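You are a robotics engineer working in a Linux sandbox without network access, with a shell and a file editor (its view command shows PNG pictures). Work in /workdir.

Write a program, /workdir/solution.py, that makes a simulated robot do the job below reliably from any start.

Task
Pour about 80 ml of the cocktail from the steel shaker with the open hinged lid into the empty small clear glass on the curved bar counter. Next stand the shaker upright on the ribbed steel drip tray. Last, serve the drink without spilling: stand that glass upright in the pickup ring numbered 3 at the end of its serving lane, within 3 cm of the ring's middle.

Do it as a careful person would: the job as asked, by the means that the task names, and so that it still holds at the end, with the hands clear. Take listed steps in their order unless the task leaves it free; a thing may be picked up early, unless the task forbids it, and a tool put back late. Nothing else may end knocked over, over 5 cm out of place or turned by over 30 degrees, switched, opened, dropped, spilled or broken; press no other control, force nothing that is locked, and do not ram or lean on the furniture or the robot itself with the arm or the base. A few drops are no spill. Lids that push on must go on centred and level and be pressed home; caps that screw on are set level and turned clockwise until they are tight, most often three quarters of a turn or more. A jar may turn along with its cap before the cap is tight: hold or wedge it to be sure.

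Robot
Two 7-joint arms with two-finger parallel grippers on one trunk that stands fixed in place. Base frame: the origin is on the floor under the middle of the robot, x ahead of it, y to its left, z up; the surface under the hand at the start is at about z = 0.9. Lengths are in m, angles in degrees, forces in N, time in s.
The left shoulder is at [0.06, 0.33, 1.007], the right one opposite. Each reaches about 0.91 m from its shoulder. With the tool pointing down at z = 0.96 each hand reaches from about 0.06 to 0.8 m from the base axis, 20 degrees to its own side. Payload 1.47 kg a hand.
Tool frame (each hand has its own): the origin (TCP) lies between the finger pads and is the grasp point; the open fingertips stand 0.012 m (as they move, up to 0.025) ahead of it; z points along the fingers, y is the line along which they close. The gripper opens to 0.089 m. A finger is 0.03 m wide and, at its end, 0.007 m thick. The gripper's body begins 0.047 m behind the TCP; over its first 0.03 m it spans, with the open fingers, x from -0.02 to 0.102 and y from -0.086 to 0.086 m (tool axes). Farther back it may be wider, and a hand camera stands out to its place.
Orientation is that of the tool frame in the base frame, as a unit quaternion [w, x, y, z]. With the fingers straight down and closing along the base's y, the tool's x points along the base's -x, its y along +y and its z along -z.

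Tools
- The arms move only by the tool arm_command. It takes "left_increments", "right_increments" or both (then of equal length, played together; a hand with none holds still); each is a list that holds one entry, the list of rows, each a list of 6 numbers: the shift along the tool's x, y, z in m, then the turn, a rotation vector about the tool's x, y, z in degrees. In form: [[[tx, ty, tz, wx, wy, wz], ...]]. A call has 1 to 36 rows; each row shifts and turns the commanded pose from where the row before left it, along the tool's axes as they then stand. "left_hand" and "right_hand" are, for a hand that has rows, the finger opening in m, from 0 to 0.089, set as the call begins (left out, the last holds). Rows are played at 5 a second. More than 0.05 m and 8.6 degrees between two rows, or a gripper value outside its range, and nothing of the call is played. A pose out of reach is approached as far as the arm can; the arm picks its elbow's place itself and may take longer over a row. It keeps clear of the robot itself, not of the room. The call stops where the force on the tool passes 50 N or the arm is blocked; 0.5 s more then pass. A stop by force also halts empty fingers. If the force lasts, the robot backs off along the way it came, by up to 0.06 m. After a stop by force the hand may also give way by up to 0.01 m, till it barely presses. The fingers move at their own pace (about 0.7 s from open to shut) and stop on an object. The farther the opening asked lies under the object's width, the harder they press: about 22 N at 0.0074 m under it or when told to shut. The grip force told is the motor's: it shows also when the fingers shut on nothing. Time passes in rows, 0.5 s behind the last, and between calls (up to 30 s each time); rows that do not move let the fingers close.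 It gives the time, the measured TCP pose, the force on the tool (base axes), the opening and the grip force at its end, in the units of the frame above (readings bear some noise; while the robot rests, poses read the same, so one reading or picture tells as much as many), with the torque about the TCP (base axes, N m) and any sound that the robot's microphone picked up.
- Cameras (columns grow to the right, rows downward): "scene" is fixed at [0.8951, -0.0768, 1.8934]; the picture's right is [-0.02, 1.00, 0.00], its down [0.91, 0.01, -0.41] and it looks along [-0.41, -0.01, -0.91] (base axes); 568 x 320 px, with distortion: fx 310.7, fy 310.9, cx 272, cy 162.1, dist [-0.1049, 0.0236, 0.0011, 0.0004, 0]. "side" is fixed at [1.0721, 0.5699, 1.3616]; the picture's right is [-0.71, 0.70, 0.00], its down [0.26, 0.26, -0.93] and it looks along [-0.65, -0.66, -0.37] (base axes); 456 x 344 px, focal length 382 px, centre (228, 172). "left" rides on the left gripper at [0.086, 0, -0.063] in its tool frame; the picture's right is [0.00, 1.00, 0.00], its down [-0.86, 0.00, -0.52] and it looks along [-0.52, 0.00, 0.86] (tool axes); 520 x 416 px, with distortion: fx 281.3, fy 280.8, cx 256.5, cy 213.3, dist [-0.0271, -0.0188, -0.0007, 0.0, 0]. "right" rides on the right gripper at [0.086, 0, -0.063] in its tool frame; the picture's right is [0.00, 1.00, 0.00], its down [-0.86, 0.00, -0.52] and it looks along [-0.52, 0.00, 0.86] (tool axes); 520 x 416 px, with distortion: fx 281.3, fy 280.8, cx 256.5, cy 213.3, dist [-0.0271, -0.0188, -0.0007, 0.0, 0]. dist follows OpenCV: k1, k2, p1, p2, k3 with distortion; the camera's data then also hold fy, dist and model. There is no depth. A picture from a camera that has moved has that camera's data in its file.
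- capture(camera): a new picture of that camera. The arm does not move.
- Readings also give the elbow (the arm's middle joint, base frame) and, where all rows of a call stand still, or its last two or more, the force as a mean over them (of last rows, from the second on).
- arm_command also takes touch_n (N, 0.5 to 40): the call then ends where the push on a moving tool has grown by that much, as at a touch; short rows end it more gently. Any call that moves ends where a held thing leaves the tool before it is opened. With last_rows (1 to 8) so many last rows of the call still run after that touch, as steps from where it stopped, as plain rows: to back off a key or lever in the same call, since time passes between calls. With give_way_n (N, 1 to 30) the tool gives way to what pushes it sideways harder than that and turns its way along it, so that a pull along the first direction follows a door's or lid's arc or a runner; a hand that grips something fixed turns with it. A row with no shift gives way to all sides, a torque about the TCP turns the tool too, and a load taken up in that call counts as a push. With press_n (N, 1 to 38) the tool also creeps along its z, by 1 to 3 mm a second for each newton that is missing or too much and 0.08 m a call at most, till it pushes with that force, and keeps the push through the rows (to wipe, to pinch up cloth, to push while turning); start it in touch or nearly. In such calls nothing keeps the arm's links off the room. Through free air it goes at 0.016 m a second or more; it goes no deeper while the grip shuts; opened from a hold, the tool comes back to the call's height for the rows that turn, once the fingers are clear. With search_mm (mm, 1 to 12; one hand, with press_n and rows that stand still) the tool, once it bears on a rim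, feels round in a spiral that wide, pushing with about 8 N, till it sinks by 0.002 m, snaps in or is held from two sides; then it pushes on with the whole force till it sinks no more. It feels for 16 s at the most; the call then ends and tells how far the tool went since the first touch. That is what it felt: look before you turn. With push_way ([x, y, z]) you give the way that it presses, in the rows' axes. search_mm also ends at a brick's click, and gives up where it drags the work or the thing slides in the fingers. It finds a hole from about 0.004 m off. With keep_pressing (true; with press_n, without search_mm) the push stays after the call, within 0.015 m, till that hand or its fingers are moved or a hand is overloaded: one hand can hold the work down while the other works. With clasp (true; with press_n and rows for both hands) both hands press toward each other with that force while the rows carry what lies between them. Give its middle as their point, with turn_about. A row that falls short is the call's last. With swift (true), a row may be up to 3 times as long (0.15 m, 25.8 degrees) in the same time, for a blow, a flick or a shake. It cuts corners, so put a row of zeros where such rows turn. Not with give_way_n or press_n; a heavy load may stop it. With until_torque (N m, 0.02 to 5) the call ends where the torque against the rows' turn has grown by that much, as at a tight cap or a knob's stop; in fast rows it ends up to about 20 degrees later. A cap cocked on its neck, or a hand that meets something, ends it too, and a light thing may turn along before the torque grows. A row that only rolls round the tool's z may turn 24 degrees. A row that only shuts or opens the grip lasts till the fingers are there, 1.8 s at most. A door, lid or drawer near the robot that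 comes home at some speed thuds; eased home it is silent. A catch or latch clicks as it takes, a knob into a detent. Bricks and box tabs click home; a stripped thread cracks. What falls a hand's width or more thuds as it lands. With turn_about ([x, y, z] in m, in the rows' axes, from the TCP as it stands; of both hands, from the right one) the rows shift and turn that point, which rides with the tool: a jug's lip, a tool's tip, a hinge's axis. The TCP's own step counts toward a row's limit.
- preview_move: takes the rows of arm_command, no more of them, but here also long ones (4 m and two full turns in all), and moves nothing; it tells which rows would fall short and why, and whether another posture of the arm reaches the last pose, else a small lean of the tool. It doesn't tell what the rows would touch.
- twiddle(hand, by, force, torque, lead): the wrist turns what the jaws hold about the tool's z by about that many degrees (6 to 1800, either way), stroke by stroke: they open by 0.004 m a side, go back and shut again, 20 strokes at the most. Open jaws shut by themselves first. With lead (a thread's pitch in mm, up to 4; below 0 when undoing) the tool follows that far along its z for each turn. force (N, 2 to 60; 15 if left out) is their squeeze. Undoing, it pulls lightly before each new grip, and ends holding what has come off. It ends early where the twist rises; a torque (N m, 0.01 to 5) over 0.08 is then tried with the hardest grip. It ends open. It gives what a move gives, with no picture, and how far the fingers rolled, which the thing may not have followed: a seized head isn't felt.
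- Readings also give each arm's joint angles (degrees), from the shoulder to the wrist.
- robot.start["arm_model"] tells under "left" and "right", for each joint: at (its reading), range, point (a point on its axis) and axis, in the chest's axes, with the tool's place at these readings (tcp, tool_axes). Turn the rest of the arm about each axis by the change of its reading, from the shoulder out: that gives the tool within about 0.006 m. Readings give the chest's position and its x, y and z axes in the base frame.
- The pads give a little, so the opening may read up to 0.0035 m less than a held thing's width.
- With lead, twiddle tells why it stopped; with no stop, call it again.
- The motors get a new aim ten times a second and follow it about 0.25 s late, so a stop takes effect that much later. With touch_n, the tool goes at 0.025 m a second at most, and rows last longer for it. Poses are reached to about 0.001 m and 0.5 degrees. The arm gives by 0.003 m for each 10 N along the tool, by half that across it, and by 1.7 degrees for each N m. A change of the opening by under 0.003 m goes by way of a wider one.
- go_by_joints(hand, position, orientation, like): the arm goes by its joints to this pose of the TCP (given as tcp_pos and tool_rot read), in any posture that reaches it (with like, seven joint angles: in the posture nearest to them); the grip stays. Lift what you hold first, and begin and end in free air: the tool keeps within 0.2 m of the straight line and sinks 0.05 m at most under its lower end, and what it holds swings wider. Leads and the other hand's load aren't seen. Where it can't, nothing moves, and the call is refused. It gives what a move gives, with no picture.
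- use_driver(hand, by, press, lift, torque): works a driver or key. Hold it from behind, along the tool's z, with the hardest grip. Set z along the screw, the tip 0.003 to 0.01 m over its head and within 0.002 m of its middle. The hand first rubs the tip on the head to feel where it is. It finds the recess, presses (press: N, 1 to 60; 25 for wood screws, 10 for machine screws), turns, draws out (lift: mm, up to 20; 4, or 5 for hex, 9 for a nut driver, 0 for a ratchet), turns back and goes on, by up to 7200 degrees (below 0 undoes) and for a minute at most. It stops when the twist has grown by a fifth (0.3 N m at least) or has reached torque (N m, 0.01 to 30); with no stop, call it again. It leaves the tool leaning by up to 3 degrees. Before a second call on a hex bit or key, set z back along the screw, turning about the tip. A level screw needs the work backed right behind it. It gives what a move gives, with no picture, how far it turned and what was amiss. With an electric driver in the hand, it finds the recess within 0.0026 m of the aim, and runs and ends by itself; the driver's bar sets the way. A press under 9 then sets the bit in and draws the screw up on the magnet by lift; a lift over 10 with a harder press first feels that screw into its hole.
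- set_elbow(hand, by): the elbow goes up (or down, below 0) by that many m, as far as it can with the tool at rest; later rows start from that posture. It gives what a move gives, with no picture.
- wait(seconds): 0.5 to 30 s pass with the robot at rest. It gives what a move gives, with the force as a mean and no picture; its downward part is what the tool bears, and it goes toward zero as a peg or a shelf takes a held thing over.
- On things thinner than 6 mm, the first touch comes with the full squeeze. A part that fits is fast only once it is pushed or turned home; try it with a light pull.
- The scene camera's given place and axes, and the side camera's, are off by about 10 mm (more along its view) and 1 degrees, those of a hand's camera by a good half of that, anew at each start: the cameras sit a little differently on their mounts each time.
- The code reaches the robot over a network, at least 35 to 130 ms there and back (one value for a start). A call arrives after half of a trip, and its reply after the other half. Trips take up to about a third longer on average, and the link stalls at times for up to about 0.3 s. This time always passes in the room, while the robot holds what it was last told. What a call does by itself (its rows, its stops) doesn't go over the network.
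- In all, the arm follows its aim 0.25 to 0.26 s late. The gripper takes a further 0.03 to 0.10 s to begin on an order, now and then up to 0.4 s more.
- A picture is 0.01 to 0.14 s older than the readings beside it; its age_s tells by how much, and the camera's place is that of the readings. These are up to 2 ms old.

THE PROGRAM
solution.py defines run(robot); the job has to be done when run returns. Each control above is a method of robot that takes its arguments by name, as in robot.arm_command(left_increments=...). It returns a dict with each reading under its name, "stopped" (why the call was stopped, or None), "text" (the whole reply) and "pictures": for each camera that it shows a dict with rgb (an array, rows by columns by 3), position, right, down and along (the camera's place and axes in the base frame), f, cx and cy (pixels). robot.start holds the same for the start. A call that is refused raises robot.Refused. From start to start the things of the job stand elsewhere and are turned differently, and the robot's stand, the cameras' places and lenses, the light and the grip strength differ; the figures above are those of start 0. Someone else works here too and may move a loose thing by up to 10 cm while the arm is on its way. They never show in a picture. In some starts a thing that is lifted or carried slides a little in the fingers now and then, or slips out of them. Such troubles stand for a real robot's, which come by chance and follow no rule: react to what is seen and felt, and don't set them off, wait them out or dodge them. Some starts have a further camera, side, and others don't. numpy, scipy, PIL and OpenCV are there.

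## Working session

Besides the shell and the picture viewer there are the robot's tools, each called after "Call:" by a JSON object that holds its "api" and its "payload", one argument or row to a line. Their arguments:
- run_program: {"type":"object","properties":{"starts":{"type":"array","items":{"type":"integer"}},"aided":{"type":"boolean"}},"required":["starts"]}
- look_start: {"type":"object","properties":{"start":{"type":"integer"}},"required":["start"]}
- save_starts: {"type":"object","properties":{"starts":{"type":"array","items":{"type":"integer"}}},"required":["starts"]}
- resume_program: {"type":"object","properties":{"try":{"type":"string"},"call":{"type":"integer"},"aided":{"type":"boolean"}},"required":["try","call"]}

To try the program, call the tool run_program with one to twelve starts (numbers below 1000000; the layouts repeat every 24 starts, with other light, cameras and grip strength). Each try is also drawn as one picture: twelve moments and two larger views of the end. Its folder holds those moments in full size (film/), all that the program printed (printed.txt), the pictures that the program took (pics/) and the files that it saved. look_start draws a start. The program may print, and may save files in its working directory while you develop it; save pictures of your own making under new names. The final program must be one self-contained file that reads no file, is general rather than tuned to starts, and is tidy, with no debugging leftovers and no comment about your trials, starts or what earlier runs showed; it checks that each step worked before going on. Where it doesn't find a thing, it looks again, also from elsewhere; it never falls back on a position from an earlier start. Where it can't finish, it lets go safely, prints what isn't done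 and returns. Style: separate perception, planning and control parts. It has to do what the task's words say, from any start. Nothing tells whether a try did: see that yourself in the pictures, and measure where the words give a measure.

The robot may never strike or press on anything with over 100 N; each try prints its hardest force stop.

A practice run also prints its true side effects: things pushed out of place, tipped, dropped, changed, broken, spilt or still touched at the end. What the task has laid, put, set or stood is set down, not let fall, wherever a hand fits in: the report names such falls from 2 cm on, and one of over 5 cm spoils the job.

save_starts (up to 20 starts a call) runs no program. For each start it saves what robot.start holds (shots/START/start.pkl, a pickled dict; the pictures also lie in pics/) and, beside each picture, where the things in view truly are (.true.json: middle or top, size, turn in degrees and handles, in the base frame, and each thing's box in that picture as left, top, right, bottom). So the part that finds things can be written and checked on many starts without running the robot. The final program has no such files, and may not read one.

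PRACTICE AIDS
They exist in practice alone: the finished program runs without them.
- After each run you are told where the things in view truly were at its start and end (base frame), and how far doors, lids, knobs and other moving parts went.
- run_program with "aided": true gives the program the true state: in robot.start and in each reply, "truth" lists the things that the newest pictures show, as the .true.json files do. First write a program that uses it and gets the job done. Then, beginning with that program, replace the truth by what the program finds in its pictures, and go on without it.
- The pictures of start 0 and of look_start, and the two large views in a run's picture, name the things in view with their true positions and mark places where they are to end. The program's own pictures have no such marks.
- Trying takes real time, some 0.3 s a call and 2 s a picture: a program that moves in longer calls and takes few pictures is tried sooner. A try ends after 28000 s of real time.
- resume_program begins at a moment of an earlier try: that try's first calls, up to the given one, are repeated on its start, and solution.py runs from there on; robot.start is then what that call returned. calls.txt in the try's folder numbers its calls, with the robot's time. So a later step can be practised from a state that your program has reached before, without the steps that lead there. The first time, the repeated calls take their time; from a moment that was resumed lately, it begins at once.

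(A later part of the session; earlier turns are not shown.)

```bash
cd /workdir && ls -la . src && cat src/a_head.py src/b_kin.py
```

```text
.:
total 148
drwxr-xr-x  8 agent agent  4096 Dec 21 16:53 .
drwxr-xr-x 22 root  root   4096 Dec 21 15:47 ..
-rw-r--r--  1 agent agent   497 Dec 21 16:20 cam.py
-rw-r--r--  1 agent agent  3602 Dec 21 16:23 ctl.py
-rw-r--r--  1 agent agent   928 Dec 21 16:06 e1.py
-rw-r--r--  1 agent agent   529 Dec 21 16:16 e2.py
-rw-r--r--  1 agent agent  1106 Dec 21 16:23 e3.py
-rw-r--r--  1 agent agent  1764 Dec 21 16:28 e4.py
-rw-r--r--  1 agent agent   686 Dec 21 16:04 k0.py
-rw-r--r--  1 agent agent   601 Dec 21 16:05 k1.py
-rw-r--r--  1 agent agent   655 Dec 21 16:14 k2.py
-rw-r--r--  1 agent agent   972 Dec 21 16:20 k3.py
-rw-r--r--  1 agent agent   692 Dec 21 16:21 k4.py
-rw-r--r--  1 agent agent  1032 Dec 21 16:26 k5.py
-rw-r--r--  1 agent agent   918 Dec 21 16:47 k6.py
-rw-r--r--  1 agent agent  4001 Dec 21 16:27 kin.py
-rw-r--r--  1 agent agent 26337 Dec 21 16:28 log.pkl
-rw-r--r--  1 agent agent  1399 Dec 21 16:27 mock0.py
-rw-r--r--  1 agent agent   673 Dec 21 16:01 mont.py
drwxr-xr-x  2 agent agent  4096 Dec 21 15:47 pics
drwxr-xr-x  8 agent agent  4096 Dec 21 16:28 runs
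-rw-r--r--  1 agent agent   294 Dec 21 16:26 sh.py
drwxr-xr-x 42 agent agent  4096 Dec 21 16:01 shots
-rw-r--r--  1 agent agent  9367 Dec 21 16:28 solution.py
drwxr-xr-x  2 agent agent  4096 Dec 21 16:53 src
drwxr-xr-x  3 agent agent  4096 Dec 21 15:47 start0
-rw-r--r--  1 agent agent  1085 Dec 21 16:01 tr.py
drwxr-xr-x  2 agent agent  4096 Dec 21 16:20 v

src:
total 36
drwxr-xr-x 2 agent agent  4096 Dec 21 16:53 .
drwxr-xr-x 8 agent agent  4096 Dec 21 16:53 ..
-rw-r--r-- 1 agent agent  3182 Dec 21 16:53 a_head.py
-rw-r--r-- 1 agent agent  7593 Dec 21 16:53 b_kin.py
-rw-r--r-- 1 agent agent 12867 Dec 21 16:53 d_plan.py
"""Pour a drink from the shaker, put the shaker on the drip tray, serve the glass in ring 3.

The parts: the things' shapes, arm kinematics, perception, planning, control and the job.
Lengths are in m and angles in degrees, except joint angles (radians). A pose is a 4 x 4
matrix in the base frame; a thing's own frame stands at the middle of its foot.
"""
from dataclasses import dataclass, field, replace

import cv2
import numpy as np
from scipy import ndimage, optimize
from scipy.spatial.transform import Rotation

# ======================================================================================
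# The job and the shapes of its things
# ======================================================================================

DRINK_ML = 80.0
RING_NUMBER = 3
COUNTER_Z = 0.9
TRAY_HEIGHT = 0.011
TRAY_SIZE = (0.19, 0.16)        # along and across its ribs
RING_RADIUS = 0.045
HINGE = (0.048, 0.168)          # the lid's hinge: out from the shaker's axis, up from its foot
LID_RADIUS = 0.043
LID_LEAN = 25.0                 # the open lid leans outward by this much
UP = np.array([0.0, 0.0, 1.0])


@dataclass(frozen=True)
class Vessel:
    """A tapered cup, and how it is held: from the side, with the hand's camera on top."""
    name: str
    height: float
    foot_radius: float
    rim_radius: float
    grip_height: float
    grip_pitch: float
    grip_short: float           # the TCP stops this far short of the axis
    grip_width: float


SHAKER = Vessel("shaker", 0.165, 0.032, 0.042, 0.100, 15.0, 0.006, 0.079)
GLASS = Vessel("glass", 0.085, 0.029, 0.038, 0.060, 30.0, 0.004, 0.073)


class Trouble(Exception):
    """A step did not work out."""


def heading(azimuth):
    a = np.radians(azimuth)
    return np.array([np.cos(a), np.sin(a), 0.0])


def azimuth_of(vector):
    return float(np.degrees(np.arctan2(vector[1], vector[0])))


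def wrapped(angle):
    return (angle + 180.0) % 360.0 - 180.0


def distance(a, b):
    """Distance along the counter."""
    return float(np.hypot(a[0] - b[0], a[1] - b[1]))


def make_pose(position, rotation=np.eye(3)):
    pose = np.eye(4)
    pose[:3, :3], pose[:3, 3] = rotation, position
    return pose


def shifted(pose, offset):
    return make_pose(pose[:3, 3] + offset, pose[:3, :3])


def standing(place, turn=0.0, z=COUNTER_Z):
    """The pose of an upright thing. A shaker's x axis points to its hinge."""
    return make_pose([place[0], place[1], z], about_z(np.radians(turn)))


def transform(pose, points):
    return np.asarray(points) @ pose[..., :3, :3].swapaxes(-1, -2) + pose[..., None, :3, 3]


def about_z(a):
    c, s, o = np.cos(a), np.sin(a), np.zeros_like(a)
    return np.stack([c, -s, o, s, c, o, o, o, o + 1], -1).reshape(np.shape(a) + (3, 3))


def about_y(a):
    c, s, o = np.cos(a), np.sin(a), np.zeros_like(a)
    return np.stack([c, o, s, o, o + 1, o, -s, o, c], -1).reshape(np.shape(a) + (3, 3))


def lid_frame():
    """The open lid in the shaker's frame: origin at its middle, x away from the hinge, z across."""
    rotation = about_y(np.radians(LID_LEAN - 90.0))
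    return make_pose(np.array([HINGE[0], 0.0, HINGE[1]]) + 0.049 * rotation[:, 0], rotation)


LID = lid_frame()


# ======================================================================================
# Kinematics
# ======================================================================================

UPPER_ARM = np.array([0.0525, 0.0, 0.293])
FOREARM = np.array([-0.0775, 0.0, 0.3425])
WRIST_TO_TCP = np.array([-0.076, 0.0, 0.247])
# Joint ranges, narrowed where the arm would be stretched out or folded onto itself.
JOINT_LOW = np.radians([-175, -116, -175, 26, -175, -93, -175])
JOINT_HIGH = np.radians([175, 118, 175, 172, 175, 178, 175])
# Balls (x, y, z, radius) that cover the left arm, link by link; the right arm is its mirror image.
LINK_BALLS = {
    "upper": [(0, 0, .10, .06), (0, 0, .19, .055)],
    "fore": [(0, -.055, 0, .052), (0, .055, 0, .052), (-.06, 0, 0, .052), (-.0775, 0, .06, .046),
             (-.0775, 0, .12, .046), (-.0775, 0, .175, .046)],
    "strap": [(0, .04, -.125, .038), (0, .07, -.065, .036)],
    "wrist": [(0, -.008, 0, .041), (0, .03, 0, .041), (0, .068, 0, .041), (-.038, 0, .015, .043),
              (-.076, 0, 0, .043), (-.076, 0, .045, .041), (-.076, 0, .09, .041)],
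    "tool": [(0, .018, -.125, .039), (0, -.018, -.125, .039), (-.038, 0, -.105, .024),
             (.06, 0, -.093, .012), (.086, 0, -.063, .018),
             (0, .028, -.085, .033), (0, -.028, -.085, .033), (0, .068, -.055, .022),
             (0, -.068, -.055, .022), (0, .06, -.025, .018), (0, -.06, -.025, .018),
             (0, .05, 0, .016), (0, -.05, 0, .016)],
}
BALL_RADII = np.array([ball[3] for balls in LINK_BALLS.values() for ball in balls])
JAW_BALLS = 8                   # the last ones: palm and fingers
HAND_BALLS = len(LINK_BALLS["wrist"]) + len(LINK_BALLS["tool"])


def tool_axes(yaw, pitch):
    """The tool points along yaw, pitched down, with its camera on top."""
    ahead, p = heading(yaw), np.radians(pitch)
    x, z = ahead * np.sin(p) + UP * np.cos(p), ahead * np.cos(p) - UP * np.sin(p)
    return np.stack([x, np.cross(z, x), z], 1)


def turn_between(a, b):
    """Rotation vector, in a's axes, that leads from pose a to pose b."""
    relative = a[..., :3, :3].swapaxes(-1, -2) @ b[..., :3, :3]
    return Rotation.from_matrix(relative.reshape(-1, 3, 3)).as_rotvec().reshape(relative.shape[:-1])


def blend(a, b, share):
    """Poses part of the way from a to b; share has the shape of the result's leading axes."""
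    turn = turn_between(a, b) * share[..., None]
    pose = np.broadcast_to(a, share.shape + (4, 4)).copy()
    step = Rotation.from_rotvec(turn.reshape(-1, 3)).as_matrix().reshape(share.shape + (3, 3))
    pose[..., :3, :3] = a[..., :3, :3] @ step
    pose[..., :3, 3] += (b[..., :3, 3] - a[..., :3, 3]) * share[..., None]
    return pose


def span(a, b, shift, turn):
    """How many steps of at most this shift and turn it takes from pose a to pose b."""
    return np.maximum(np.linalg.norm(b[..., :3, 3] - a[..., :3, 3], axis=-1) / shift,
                      np.degrees(np.linalg.norm(turn_between(a, b), axis=-1)) / turn)


class Arm:
    """One arm's geometry. Postures may be stacked along leading axes."""

    def __init__(self, name, side):
        self.name, self.side = name, side
        self.shoulder = np.array([0.06, 0.33 * side, 1.007])
        self.sense = np.array([-side, 1, -side, 1, -side, 1, -side], float)

    def links(self, q):
        """Each link's axes and origin."""
        q = np.asarray(q) * self.sense
        swing = about_z(q[..., 0])
        upper = swing @ about_y(q[..., 1]) @ about_z(q[..., 2])
        fore = upper @ about_y(q[..., 3])
        strap = fore @ about_z(q[..., 4])
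        wrist = strap @ about_y(q[..., 5])
        elbow = self.shoulder + upper @ UPPER_ARM
        centre = elbow + fore @ FOREARM
        shoulder = np.broadcast_to(self.shoulder, elbow.shape)
        return {"swing": (swing, shoulder), "upper": (upper, shoulder), "fore": (fore, elbow),
                "strap": (strap, centre), "wrist": (wrist, centre),
                "tool": (wrist @ about_z(q[..., 6] + np.pi), centre + wrist @ WRIST_TO_TCP)}

    def pose(self, q):
        pose = np.zeros(np.shape(q)[:-1] + (4, 4))
        pose[..., :3, :3], pose[..., :3, 3] = self.links(q)["tool"]
        pose[..., 3, 3] = 1.0
        return pose

    def balls(self, q):
        links, mirror = self.links(q), [1, self.side, 1]
        return np.concatenate(
            [links[name][1][..., None, :] + (np.array(balls)[:, :3] * mirror) @ links[name][0].swapaxes(-1, -2)
             for name, balls in LINK_BALLS.items()], -2)

    def follow(self, q, poses):
        """Postures and misses along poses (n, steps, 4, 4), by least joint motion, as the robot goes."""
        postures, misses = [], []
        for k in range(poses.shape[1]):
            for _ in range(2):
                links = self.links(q)
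                axes, tcp = links["tool"]
                error = np.hstack([poses[:, k, :3, 3] - tcp,
                                   0.5 * np.cross(axes, poses[:, k, :3, :3], axis=1).sum(2)])
                joints = [("swing", 2), ("swing", 1), ("upper", 2), ("fore", 1), ("strap", 2),
                          ("wrist", 1), ("tool", 2)]
                turn = np.stack([links[n][0][..., i] for n, i in joints], 1) * self.sense[:, None]
                lever = np.stack([tcp - links[n][1] for n, _ in joints], 1)
                jacobian = np.concatenate([np.cross(turn, lever), turn], 2)
                normal = jacobian.swapaxes(1, 2) @ jacobian + 2e-5 * np.eye(6)
                q = q + (jacobian @ np.linalg.solve(normal, error[..., None]))[..., 0]
            postures.append(q)
            misses.append(np.linalg.norm(error[:, :3], axis=1))
        return np.stack(postures, 1), np.stack(misses, 1)

    def postures(self, pose, rolls):
        """The unflipped postures that reach the pose with these angles of the last joint."""
        roll = np.radians(np.asarray(rolls, float)) * self.sense[6]
        wrist = pose[:3, :3] @ about_z(-roll - np.pi)
        reach = pose[:3, 3] - wrist @ WRIST_TO_TCP - self.shoulder
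        a, b = np.linalg.norm(UPPER_ARM), np.linalg.norm(FOREARM)
        bend = ((reach ** 2).sum(1) - a * a - b * b) / (2 * a * b)
        q4 = (np.arccos(np.clip(bend, -1, 1)) + np.arctan2(UPPER_ARM[0], UPPER_ARM[2])
              - np.arctan2(FOREARM[0], FOREARM[2]))
        in_fore = UPPER_ARM @ about_y(q4) + FOREARM
        in_wrist = np.einsum("nji,nj->ni", wrist, reach)
        sine = -in_wrist[:, 1] / (in_fore[:, 0] + 1e-9)
        valid = (np.abs(bend) < 1) & (np.abs(sine) < 1)
        first, found = np.arcsin(np.clip(sine, -1, 1)), []
        for q5 in (first, np.pi - first):
            q6 = (np.arctan2(in_fore[:, 0] * np.cos(q5), in_fore[:, 2])
                  - np.arctan2(in_wrist[:, 0], in_wrist[:, 2]))
            upper = wrist @ about_y(-q6) @ about_z(-q5) @ about_y(-q4)
            for lean in (1, -1):
                q = np.stack([np.arctan2(lean * upper[:, 1, 2], lean * upper[:, 0, 2]),
                              lean * np.arccos(np.clip(upper[:, 2, 2], -1, 1)),
                              np.arctan2(lean * upper[:, 2, 1], -lean * upper[:, 2, 0]),
                              q4, q5, q6, roll], 1) * self.sense
                q = np.radians(wrapped(np.degrees(q)))
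                plain = np.all(np.abs(q[:, [0, 2, 4]]) < np.radians([110, 110, 125]), 1)
                found.append(q[valid & plain & np.all((q > JOINT_LOW) & (q < JOINT_HIGH), 1)])
        return np.vstack(found)


ARMS = {"left": Arm("left", 1), "right": Arm("right", -1)}


def other(arm):
    return ARMS["right" if arm.name == "left" else "left"]
```

```bash
cd /workdir && cat src/d_plan.py && cat tr.py cam.py mont.py sh.py
```

```text
# ======================================================================================
# Planning: candidate ways are played through on the arm model, and the roomiest is taken
# ======================================================================================

LEAST_MARGIN = 0.006            # a way with less room than this is not taken
GOOD_MARGIN = 0.02
AMPLE_MARGIN = 0.03
STANDOFF = 0.08                 # the open hand comes down this far before a thing
HOVER_Z = 1.23
CARRY_HEIGHT = 0.025
MOST_TILT = 88.0
# The pouring lip, by tilt: how far it stays short of the glass's middle, and its height.
LIP_TILTS = (0.0, 15.0, 30.0, 45.0, 60.0, 75.0, MOST_TILT)
LIP_SHORT = (0.075, 0.055, 0.035, 0.016, 0.014, 0.013, 0.013)
LIP_HEIGHT = (0.195, 0.187, 0.172, 0.150, 0.125, 0.110, 0.104)


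@dataclass(frozen=True)
class Room:
    """What the arms have to keep clear of. A thing in a hand is None here."""
    shaker: np.ndarray = None
    glass: np.ndarray = None
    tray: np.ndarray = None
    other_arm: np.ndarray = None    # balls (x, y, z, radius) of the other arm and its load

    def without(self, vessel):
        return replace(self, **{vessel.name: None})

    def having(self, vessel, pose):
        return replace(self, **{vessel.name: pose})


@dataclass(frozen=True)
class Route:
    """A way for one arm: its first and last posture, its legs by name, its least margin."""
    arm: Arm
    first: np.ndarray
    last: np.ndarray
    grip: np.ndarray = None         # the held thing's pose in the tool frame
    margin: float = 1.0
    cost: float = 0.0
    legs: dict = field(default_factory=dict)
    pour: "Pour" = None

    @property
    def merit(self):
        return min(self.margin, AMPLE_MARGIN) - self.cost


@dataclass(frozen=True)
class Pour:
    """Tipping the shaker sideways over a glass, about its lip."""
    glass: np.ndarray
    toward: float                   # azimuth to which it tips
    turn: float                     # azimuth of its hinge while it is upright

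    def shaker_pose(self, tilt):
        ahead = heading(self.toward)
        tipping = Rotation.from_rotvec(np.cross(UP, ahead) * np.radians(tilt)).as_matrix()
        lip = (self.glass[:3, 3] - ahead * np.interp(tilt, LIP_TILTS, LIP_SHORT)
               + UP * np.interp(tilt, LIP_TILTS, LIP_HEIGHT))
        foot = lip - tipping @ (ahead * SHAKER.rim_radius + UP * SHAKER.height)
        return make_pose(foot, tipping @ about_z(np.radians(self.turn)))


def gap_to_cylinder(points, pose, radius, low, high):
    local = (points - pose[:3, 3]) @ pose[:3, :3]
    out = np.hypot(local[..., 0], local[..., 1]) - radius
    over = np.maximum(local[..., 2] - high, low - local[..., 2])
    return np.hypot(np.maximum(out, 0), np.maximum(over, 0)) + np.minimum(np.maximum(out, over), 0)


def gap_to_vessel(points, vessel, pose):
    gap = gap_to_cylinder(points, pose, vessel.rim_radius, 0.0, vessel.height)
    if vessel is SHAKER:
        lid = pose @ LID
        gap = np.minimum(gap, gap_to_cylinder(points, lid, LID_RADIUS, -0.003, 0.003))
        for knob in transform(lid, [(-0.049, 0, 0), (0.05, 0, 0)]):
            gap = np.minimum(gap, np.linalg.norm(points - knob, axis=-1) - 0.012)
    return gap


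def vessel_balls(vessel):
    """Balls (x, y, z, radius) that cover a vessel, in its own frame."""
    radii = np.linspace(vessel.foot_radius, vessel.rim_radius, 4) + 0.003
    balls = [(0, 0, z, r) for z, r in zip(np.linspace(0.015, vessel.height - 0.012, 4), radii)]
    if vessel is SHAKER:
        balls.append((*LID[:3, 3], LID_RADIUS + 0.008))
    return np.array(balls)


def body_balls(arm, q, vessel=None, grip=None):
    """Centres and radii of the balls of an arm and what it holds."""
    centres, radii = arm.balls(q), BALL_RADII
    if vessel is not None:
        load = vessel_balls(vessel)
        centres = np.concatenate([centres, transform(arm.pose(q) @ grip, load[:, :3])], -2)
        radii = np.r_[radii, load[:, 3]]
    return centres, radii


def room_margin(arm, q, room, load=None, grip=None, near=None):
    """The least free room at each posture. near is a vessel that the jaws or the load may come to."""
    centres, radii = body_balls(arm, q, load, grip)
    own = len(BALL_RADII)
    links, hand = centres[..., :own, :], centres[..., own - HAND_BALLS:, :]
    gaps = [links[..., 2] - COUNTER_Z - radii[:own],
            np.hypot(centres[..., 0], centres[..., 1]) - 0.05 - radii,
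            np.hypot(*np.moveaxis(hand[..., :2] - arm.shoulder[:2], -1, 0)) - 0.08 - radii[own - HAND_BALLS:],
            0.002 * np.degrees(np.minimum(q - JOINT_LOW, JOINT_HIGH - q))]
    if room.tray is not None:
        gaps.append(gap_to_cylinder(links, room.tray, 0.12, -TRAY_HEIGHT, 0.0) - radii[:own])
    for vessel in (SHAKER, GLASS):
        pose = getattr(room, vessel.name)
        if pose is not None:
            gap = gap_to_vessel(centres, vessel, pose) - radii
            if vessel is near:
                gap = gap[..., :own if load else own - JAW_BALLS] + 0.008
            gaps.append(gap)
    if room.other_arm is not None:
        theirs = room.other_arm[:, :3]
        square = (centres ** 2).sum(-1)[..., None] - 2 * centres @ theirs.T + (theirs ** 2).sum(-1)
        gaps.append((np.sqrt(np.maximum(square, 0)) - room.other_arm[:, 3]).min(-1) - radii - 0.025)
    return np.min([gap.min(-1) for gap in gaps], 0)


def play_through(arm, first, keys, room, **load):
    """Follow key poses (n, keys, 4, 4) from the postures; gives the last postures and the margins."""
    keys = np.concatenate([arm.pose(first)[:, None], keys], 1)
    poses = []
    for a, b in zip(keys.swapaxes(0, 1)[:-1], keys.swapaxes(0, 1)[1:]):
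        steps = max(1, int(np.ceil(span(a, b, 0.025, 6.0).max())))
        poses.append(blend(a[:, None], b[:, None], np.tile(np.arange(1, steps + 1) / steps, (len(a), 1))))
    q, miss = arm.follow(first, np.concatenate(poses, 1))
    jump = np.degrees(np.abs(np.diff(np.concatenate([first[:, None], q], 1), axis=1)).max(2))
    margin = np.minimum(room_margin(arm, q, room, **load), np.minimum(0.003 * (25 - jump), 0.06 - 10 * miss))
    return q[:, -1], margin.min(1)


def extend(name, options, room, load=None, near=None):
    """Lengthen routes of one arm by a leg each. options are (route, key poses); the fit ones remain."""
    if not options:
        return []
    routes = [route for route, _ in options]
    grip = np.array([route.grip for route in routes])[:, None] if load else None
    last, margin = play_through(routes[0].arm, np.array([route.last for route in routes]),
                                np.array([keys for _, keys in options]), room, load=load, grip=grip, near=near)
    return [replace(route, last=q, margin=min(route.margin, m), legs={**route.legs, name: keys})
            for (route, keys), q, m in zip(options, last, margin) if m > LEAST_MARGIN]


def best(routes, count):
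    """The best routes, without those that end much like a better one."""
    kept = []
    for route in sorted(routes, key=lambda r: -r.merit):
        if all(np.abs(route.last - k.last).max() > 0.2 or np.abs(route.grip - k.grip).max() > 0.2 for k in kept):
            kept.append(route)
            if len(kept) == count:
                break
    return kept


def grasp_pose(vessel, pose, yaw):
    return make_pose(pose[:3, 3] + UP * vessel.grip_height - heading(yaw) * vessel.grip_short,
                     tool_axes(yaw, vessel.grip_pitch))


def yaw_of(tool):
    return azimuth_of(np.cross(UP, tool[:3, 1]))


def way_out(tool):
    """Key poses from a grasp back and up to free air."""
    back = shifted(tool, -STANDOFF * heading(yaw_of(tool)))
    return [back, shifted(back, UP * (HOVER_Z - back[2, 3]))]


def within_reach(arm, place):
    return 0.25 < distance(place, arm.shoulder) < 0.91


def plan_pick(arm, vessel, room, count=16):
    """Routes that begin in free air, in a posture of their own choice, and end at a grasp."""
    pose = getattr(room, vessel.name)
    if not within_reach(arm, pose[:3, 3]):
        return []
    outward, options = azimuth_of(pose[:3, 3] - arm.shoulder), []
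    for aside in np.r_[-90:-30:10, -30:31:6, 40:91:10]:
        tool = grasp_pose(vessel, pose, outward + aside)
        for q in arm.postures(tool, np.arange(-105, 106, 15)):
            cost = 2e-5 * abs(aside) + 4e-5 * np.degrees(abs(q[2]) + 0.5 * abs(q[4]))
            if room_margin(arm, q, room, near=vessel) > LEAST_MARGIN:
                options.append((Route(arm, q, q, np.linalg.inv(tool) @ pose, cost=cost), way_out(tool)))
    backward = extend("out", options, room, near=vessel)
    return best([replace(r, first=r.last, last=r.first, legs={}) for r in backward], count)


def plan_pick_from(arm, q, vessel, room, asides=(-12, -6, 0, 6, 12)):
    """Routes to a grasp from the posture in which the arm stands before the thing."""
    pose, now, options = getattr(room, vessel.name), arm.pose(q), []
    for aside in asides:
        tool = grasp_pose(vessel, pose, yaw_of(now) + aside)
        back = way_out(tool)[0]
        route = Route(arm, q, q, np.linalg.inv(tool) @ pose, cost=1e-4 * abs(aside))
        options.append((route, [shifted(back, UP * max(now[2, 3] - back[2, 3], 0.0)), back, tool]))
    return extend("in", options, room, near=vessel)


def carry_options(route, goal):
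    """Ways to bring a held thing low over the counter to a tool pose: straight, or round a bend."""
    start = route.arm.pose(route.last)
    foot = (start @ route.grip)[2, 3]
    lifted = shifted(start, UP * max(COUNTER_Z + TRAY_HEIGHT / 2 + CARRY_HEIGHT - foot, 0.0))
    middle = blend(lifted, goal, np.array(0.5))
    across = heading(azimuth_of(goal[:3, 3] - start[:3, 3]) + 90.0)
    options = [(replace(route, cost=route.cost + 0.02 * abs(bend)), [lifted, shifted(middle, across * bend), goal, goal])
               for bend in (0.0, -0.1, 0.1, -0.2, 0.2)]
    high = [shifted(pose, UP * 0.085) for pose in (lifted, goal)]
    return options + [(replace(route, cost=route.cost + 0.012), [lifted, *high, goal])]


def turned_for(route, place, aside):
    """The held thing's turn at a place when the hand points that far aside of straight out."""
    tool = route.arm.pose(route.last)
    yaw = azimuth_of(np.asarray(place[:2]) - route.arm.shoulder[:2]) + aside
    return yaw, azimuth_of((tool @ route.grip)[:3, 0]) + yaw - yaw_of(tool)


def asides_at(arm, place):
    reach = distance(place, arm.shoulder)
    return np.linspace(-1, 1, 5) * np.interp(reach, [0.4, 0.6, 0.8, 0.9], [75, 50, 32, 12])


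def reachable(arm, tool):
    return len(arm.postures(tool, np.arange(-150, 151, 30))) > 0


def plan_place(routes, vessel, goals, room, count=4):
    """Go on from holding a thing to standing it at one of the goals (x, y, z) and leaving it."""
    options, room = [], room.without(vessel)
    for route in routes:
        for rank, goal in enumerate(goals):
            if not within_reach(route.arm, goal):
                continue
            for aside in asides_at(route.arm, goal):
                turn = turned_for(route, goal, aside)[1]
                tool = standing(goal, turn, goal[2] + CARRY_HEIGHT) @ np.linalg.inv(route.grip)
                if reachable(route.arm, tool):
                    cost = route.cost + 2e-5 * abs(aside) + 0.004 * min(rank, 1)
                    options += carry_options(replace(route, cost=cost), tool)
    carried = best(extend("carry", options, room, load=vessel), 40)
    lowered = extend("lower", [(r, [shifted(r.legs["carry"][-1], -UP * CARRY_HEIGHT)]) for r in carried],
                     room, load=vessel)
    return best(extend("leave", [(r, way_out(r.legs["lower"][0])) for r in lowered], room), count)


def plan_pour(routes, room, count=6):
    """Go on from holding the shaker to pouring, over a side away from the lid, and back upright."""
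    options, room, place = [], room.without(SHAKER), room.glass[:3, 3]
    for route in routes:
        for aside in asides_at(route.arm, place):
            yaw, turn = turned_for(route, place, aside)
            for side in (-90.0, 90.0):
                from_hinge = abs(wrapped(yaw + side - turn))
                pour = Pour(room.glass, yaw + side, turn)
                ends = [pour.shaker_pose(tilt) @ np.linalg.inv(route.grip) for tilt in (0.0, MOST_TILT)]
                if from_hinge > 80.0 and all(reachable(route.arm, tool) for tool in ends):
                    options += carry_options(replace(route, pour=pour, cost=route.cost + 2e-5 * abs(aside)), ends[0])
    ready = best(extend("bring", options, room, load=SHAKER), 60)
    tipped = extend("tip", [(r, [r.pour.shaker_pose(t) @ np.linalg.inv(r.grip) for t in LIP_TILTS[1:]])
                            for r in ready], room, load=SHAKER, near=GLASS)
    upright = {id(r.pour): r.last for r in ready}
    return best([replace(r, last=r.legs["posture"]) for r in tipped], count)


import json,pickle,sys
def truth(s):
    d={}
    for c in ['scene','side','left','right']:
        try: t=json.load(open(f'shots/{s}/pics/000_{c}.true.json'))
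        except FileNotFoundError: continue
        for x in t['things']: d.setdefault(x['name'],x)
    return d
def start(s): return pickle.load(open(f'shots/{s}/start.pkl','rb'))
if __name__=='__main__':
  for s in range(40):
    d=truth(s); st=start(s)
    sh=d['steel shaker'];g=d['small glass'];t=d['steel drip tray'];r=d.get('third pickup spot');l=d.get('shaker lid',{'now':0,'axis':0})
    print(s,'SH',sh['centre'],sh['size'],sh['yaw'],'G',g['centre'],g['size'],'T',t['top'],t['size'],t['yaw'],'R',r and r['top'],r and r['yaw'],'L',l['now'],l['axis'], [k for k in d if k not in('steel shaker','small glass','steel drip tray','third pickup spot','shaker lid')])
  for s in range(40):
    st=start(s); print(s,st['left_tcp_pos'],st['right_tcp_pos'],st['chest position'],{c:(p['rgb'].shape[:2],p['f']) for c,p in st['pictures'].items()},st['pictures']['scene']['position'], st['pictures'].get('side',{}).get('position'))
import cv2,numpy as np
def proj(p,X):
    X=np.asarray(X,float)-p['position'];c=np.stack([X@p['right'],X@p['down'],X@p['along']],-1)
    x,y=c[...,0]/c[...,2],c[...,1]/c[...,2];d=p.get('dist',np.zeros(5));r2=x*x+y*y;k=1+d[0]*r2+d[1]*r2*r2+d[4]*r2**3
    x,y=x*k+2*d[2]*x*y+d[3]*(r2+2*x*x),y*k+d[2]*(r2+2*y*y)+2*d[3]*x*y
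    return np.stack([p['f']*x+p['cx'],p.get('fy',p['f'])*y+p['cy']],-1),c[...,2]
def gam(rgb,g=.55): return cv2.cvtColor((255*(rgb/255.)**g).astype(np.uint8),cv2.COLOR_RGB2BGR)
import cv2,numpy as np
def mont(ims,cols,size=None,labels=None):
    if size is None: size=(max(i.shape[1] for i in ims),max(i.shape[0] for i in ims))
    rows=(len(ims)+cols-1)//cols
    M=np.zeros((rows*size[1],cols*size[0],3),np.uint8)
    for k,i in enumerate(ims):
        if i.ndim==2: i=np.dstack([i]*3)
        s=min(size[0]/i.shape[1],size[1]/i.shape[0])
        i=cv2.resize(i,(int(i.shape[1]*s),int(i.shape[0]*s)),interpolation=cv2.INTER_CUBIC if s>1 else cv2.INTER_AREA).copy()
        if labels: cv2.putText(i,str(labels[k]),(4,16),0,0.55,(0,255,0),1)
        r,c=divmod(k,cols); M[r*size[1]:r*size[1]+i.shape[0],c*size[0]:c*size[0]+i.shape[1]]=i
    return M
import sys,pickle
from cam import *;from mont import *
L=pickle.load(open(sys.argv[1]+'/log.pkl','rb'))
ims=[gam(p['rgb'],.7) for t,r in L for p in r.get('pictures',{}).values()]
a,b=int(sys.argv[2]),int(sys.argv[3])
cv2.imwrite('v/a.png',mont(ims[a:b],int(sys.argv[4]),None,list(range(a,b))))
```

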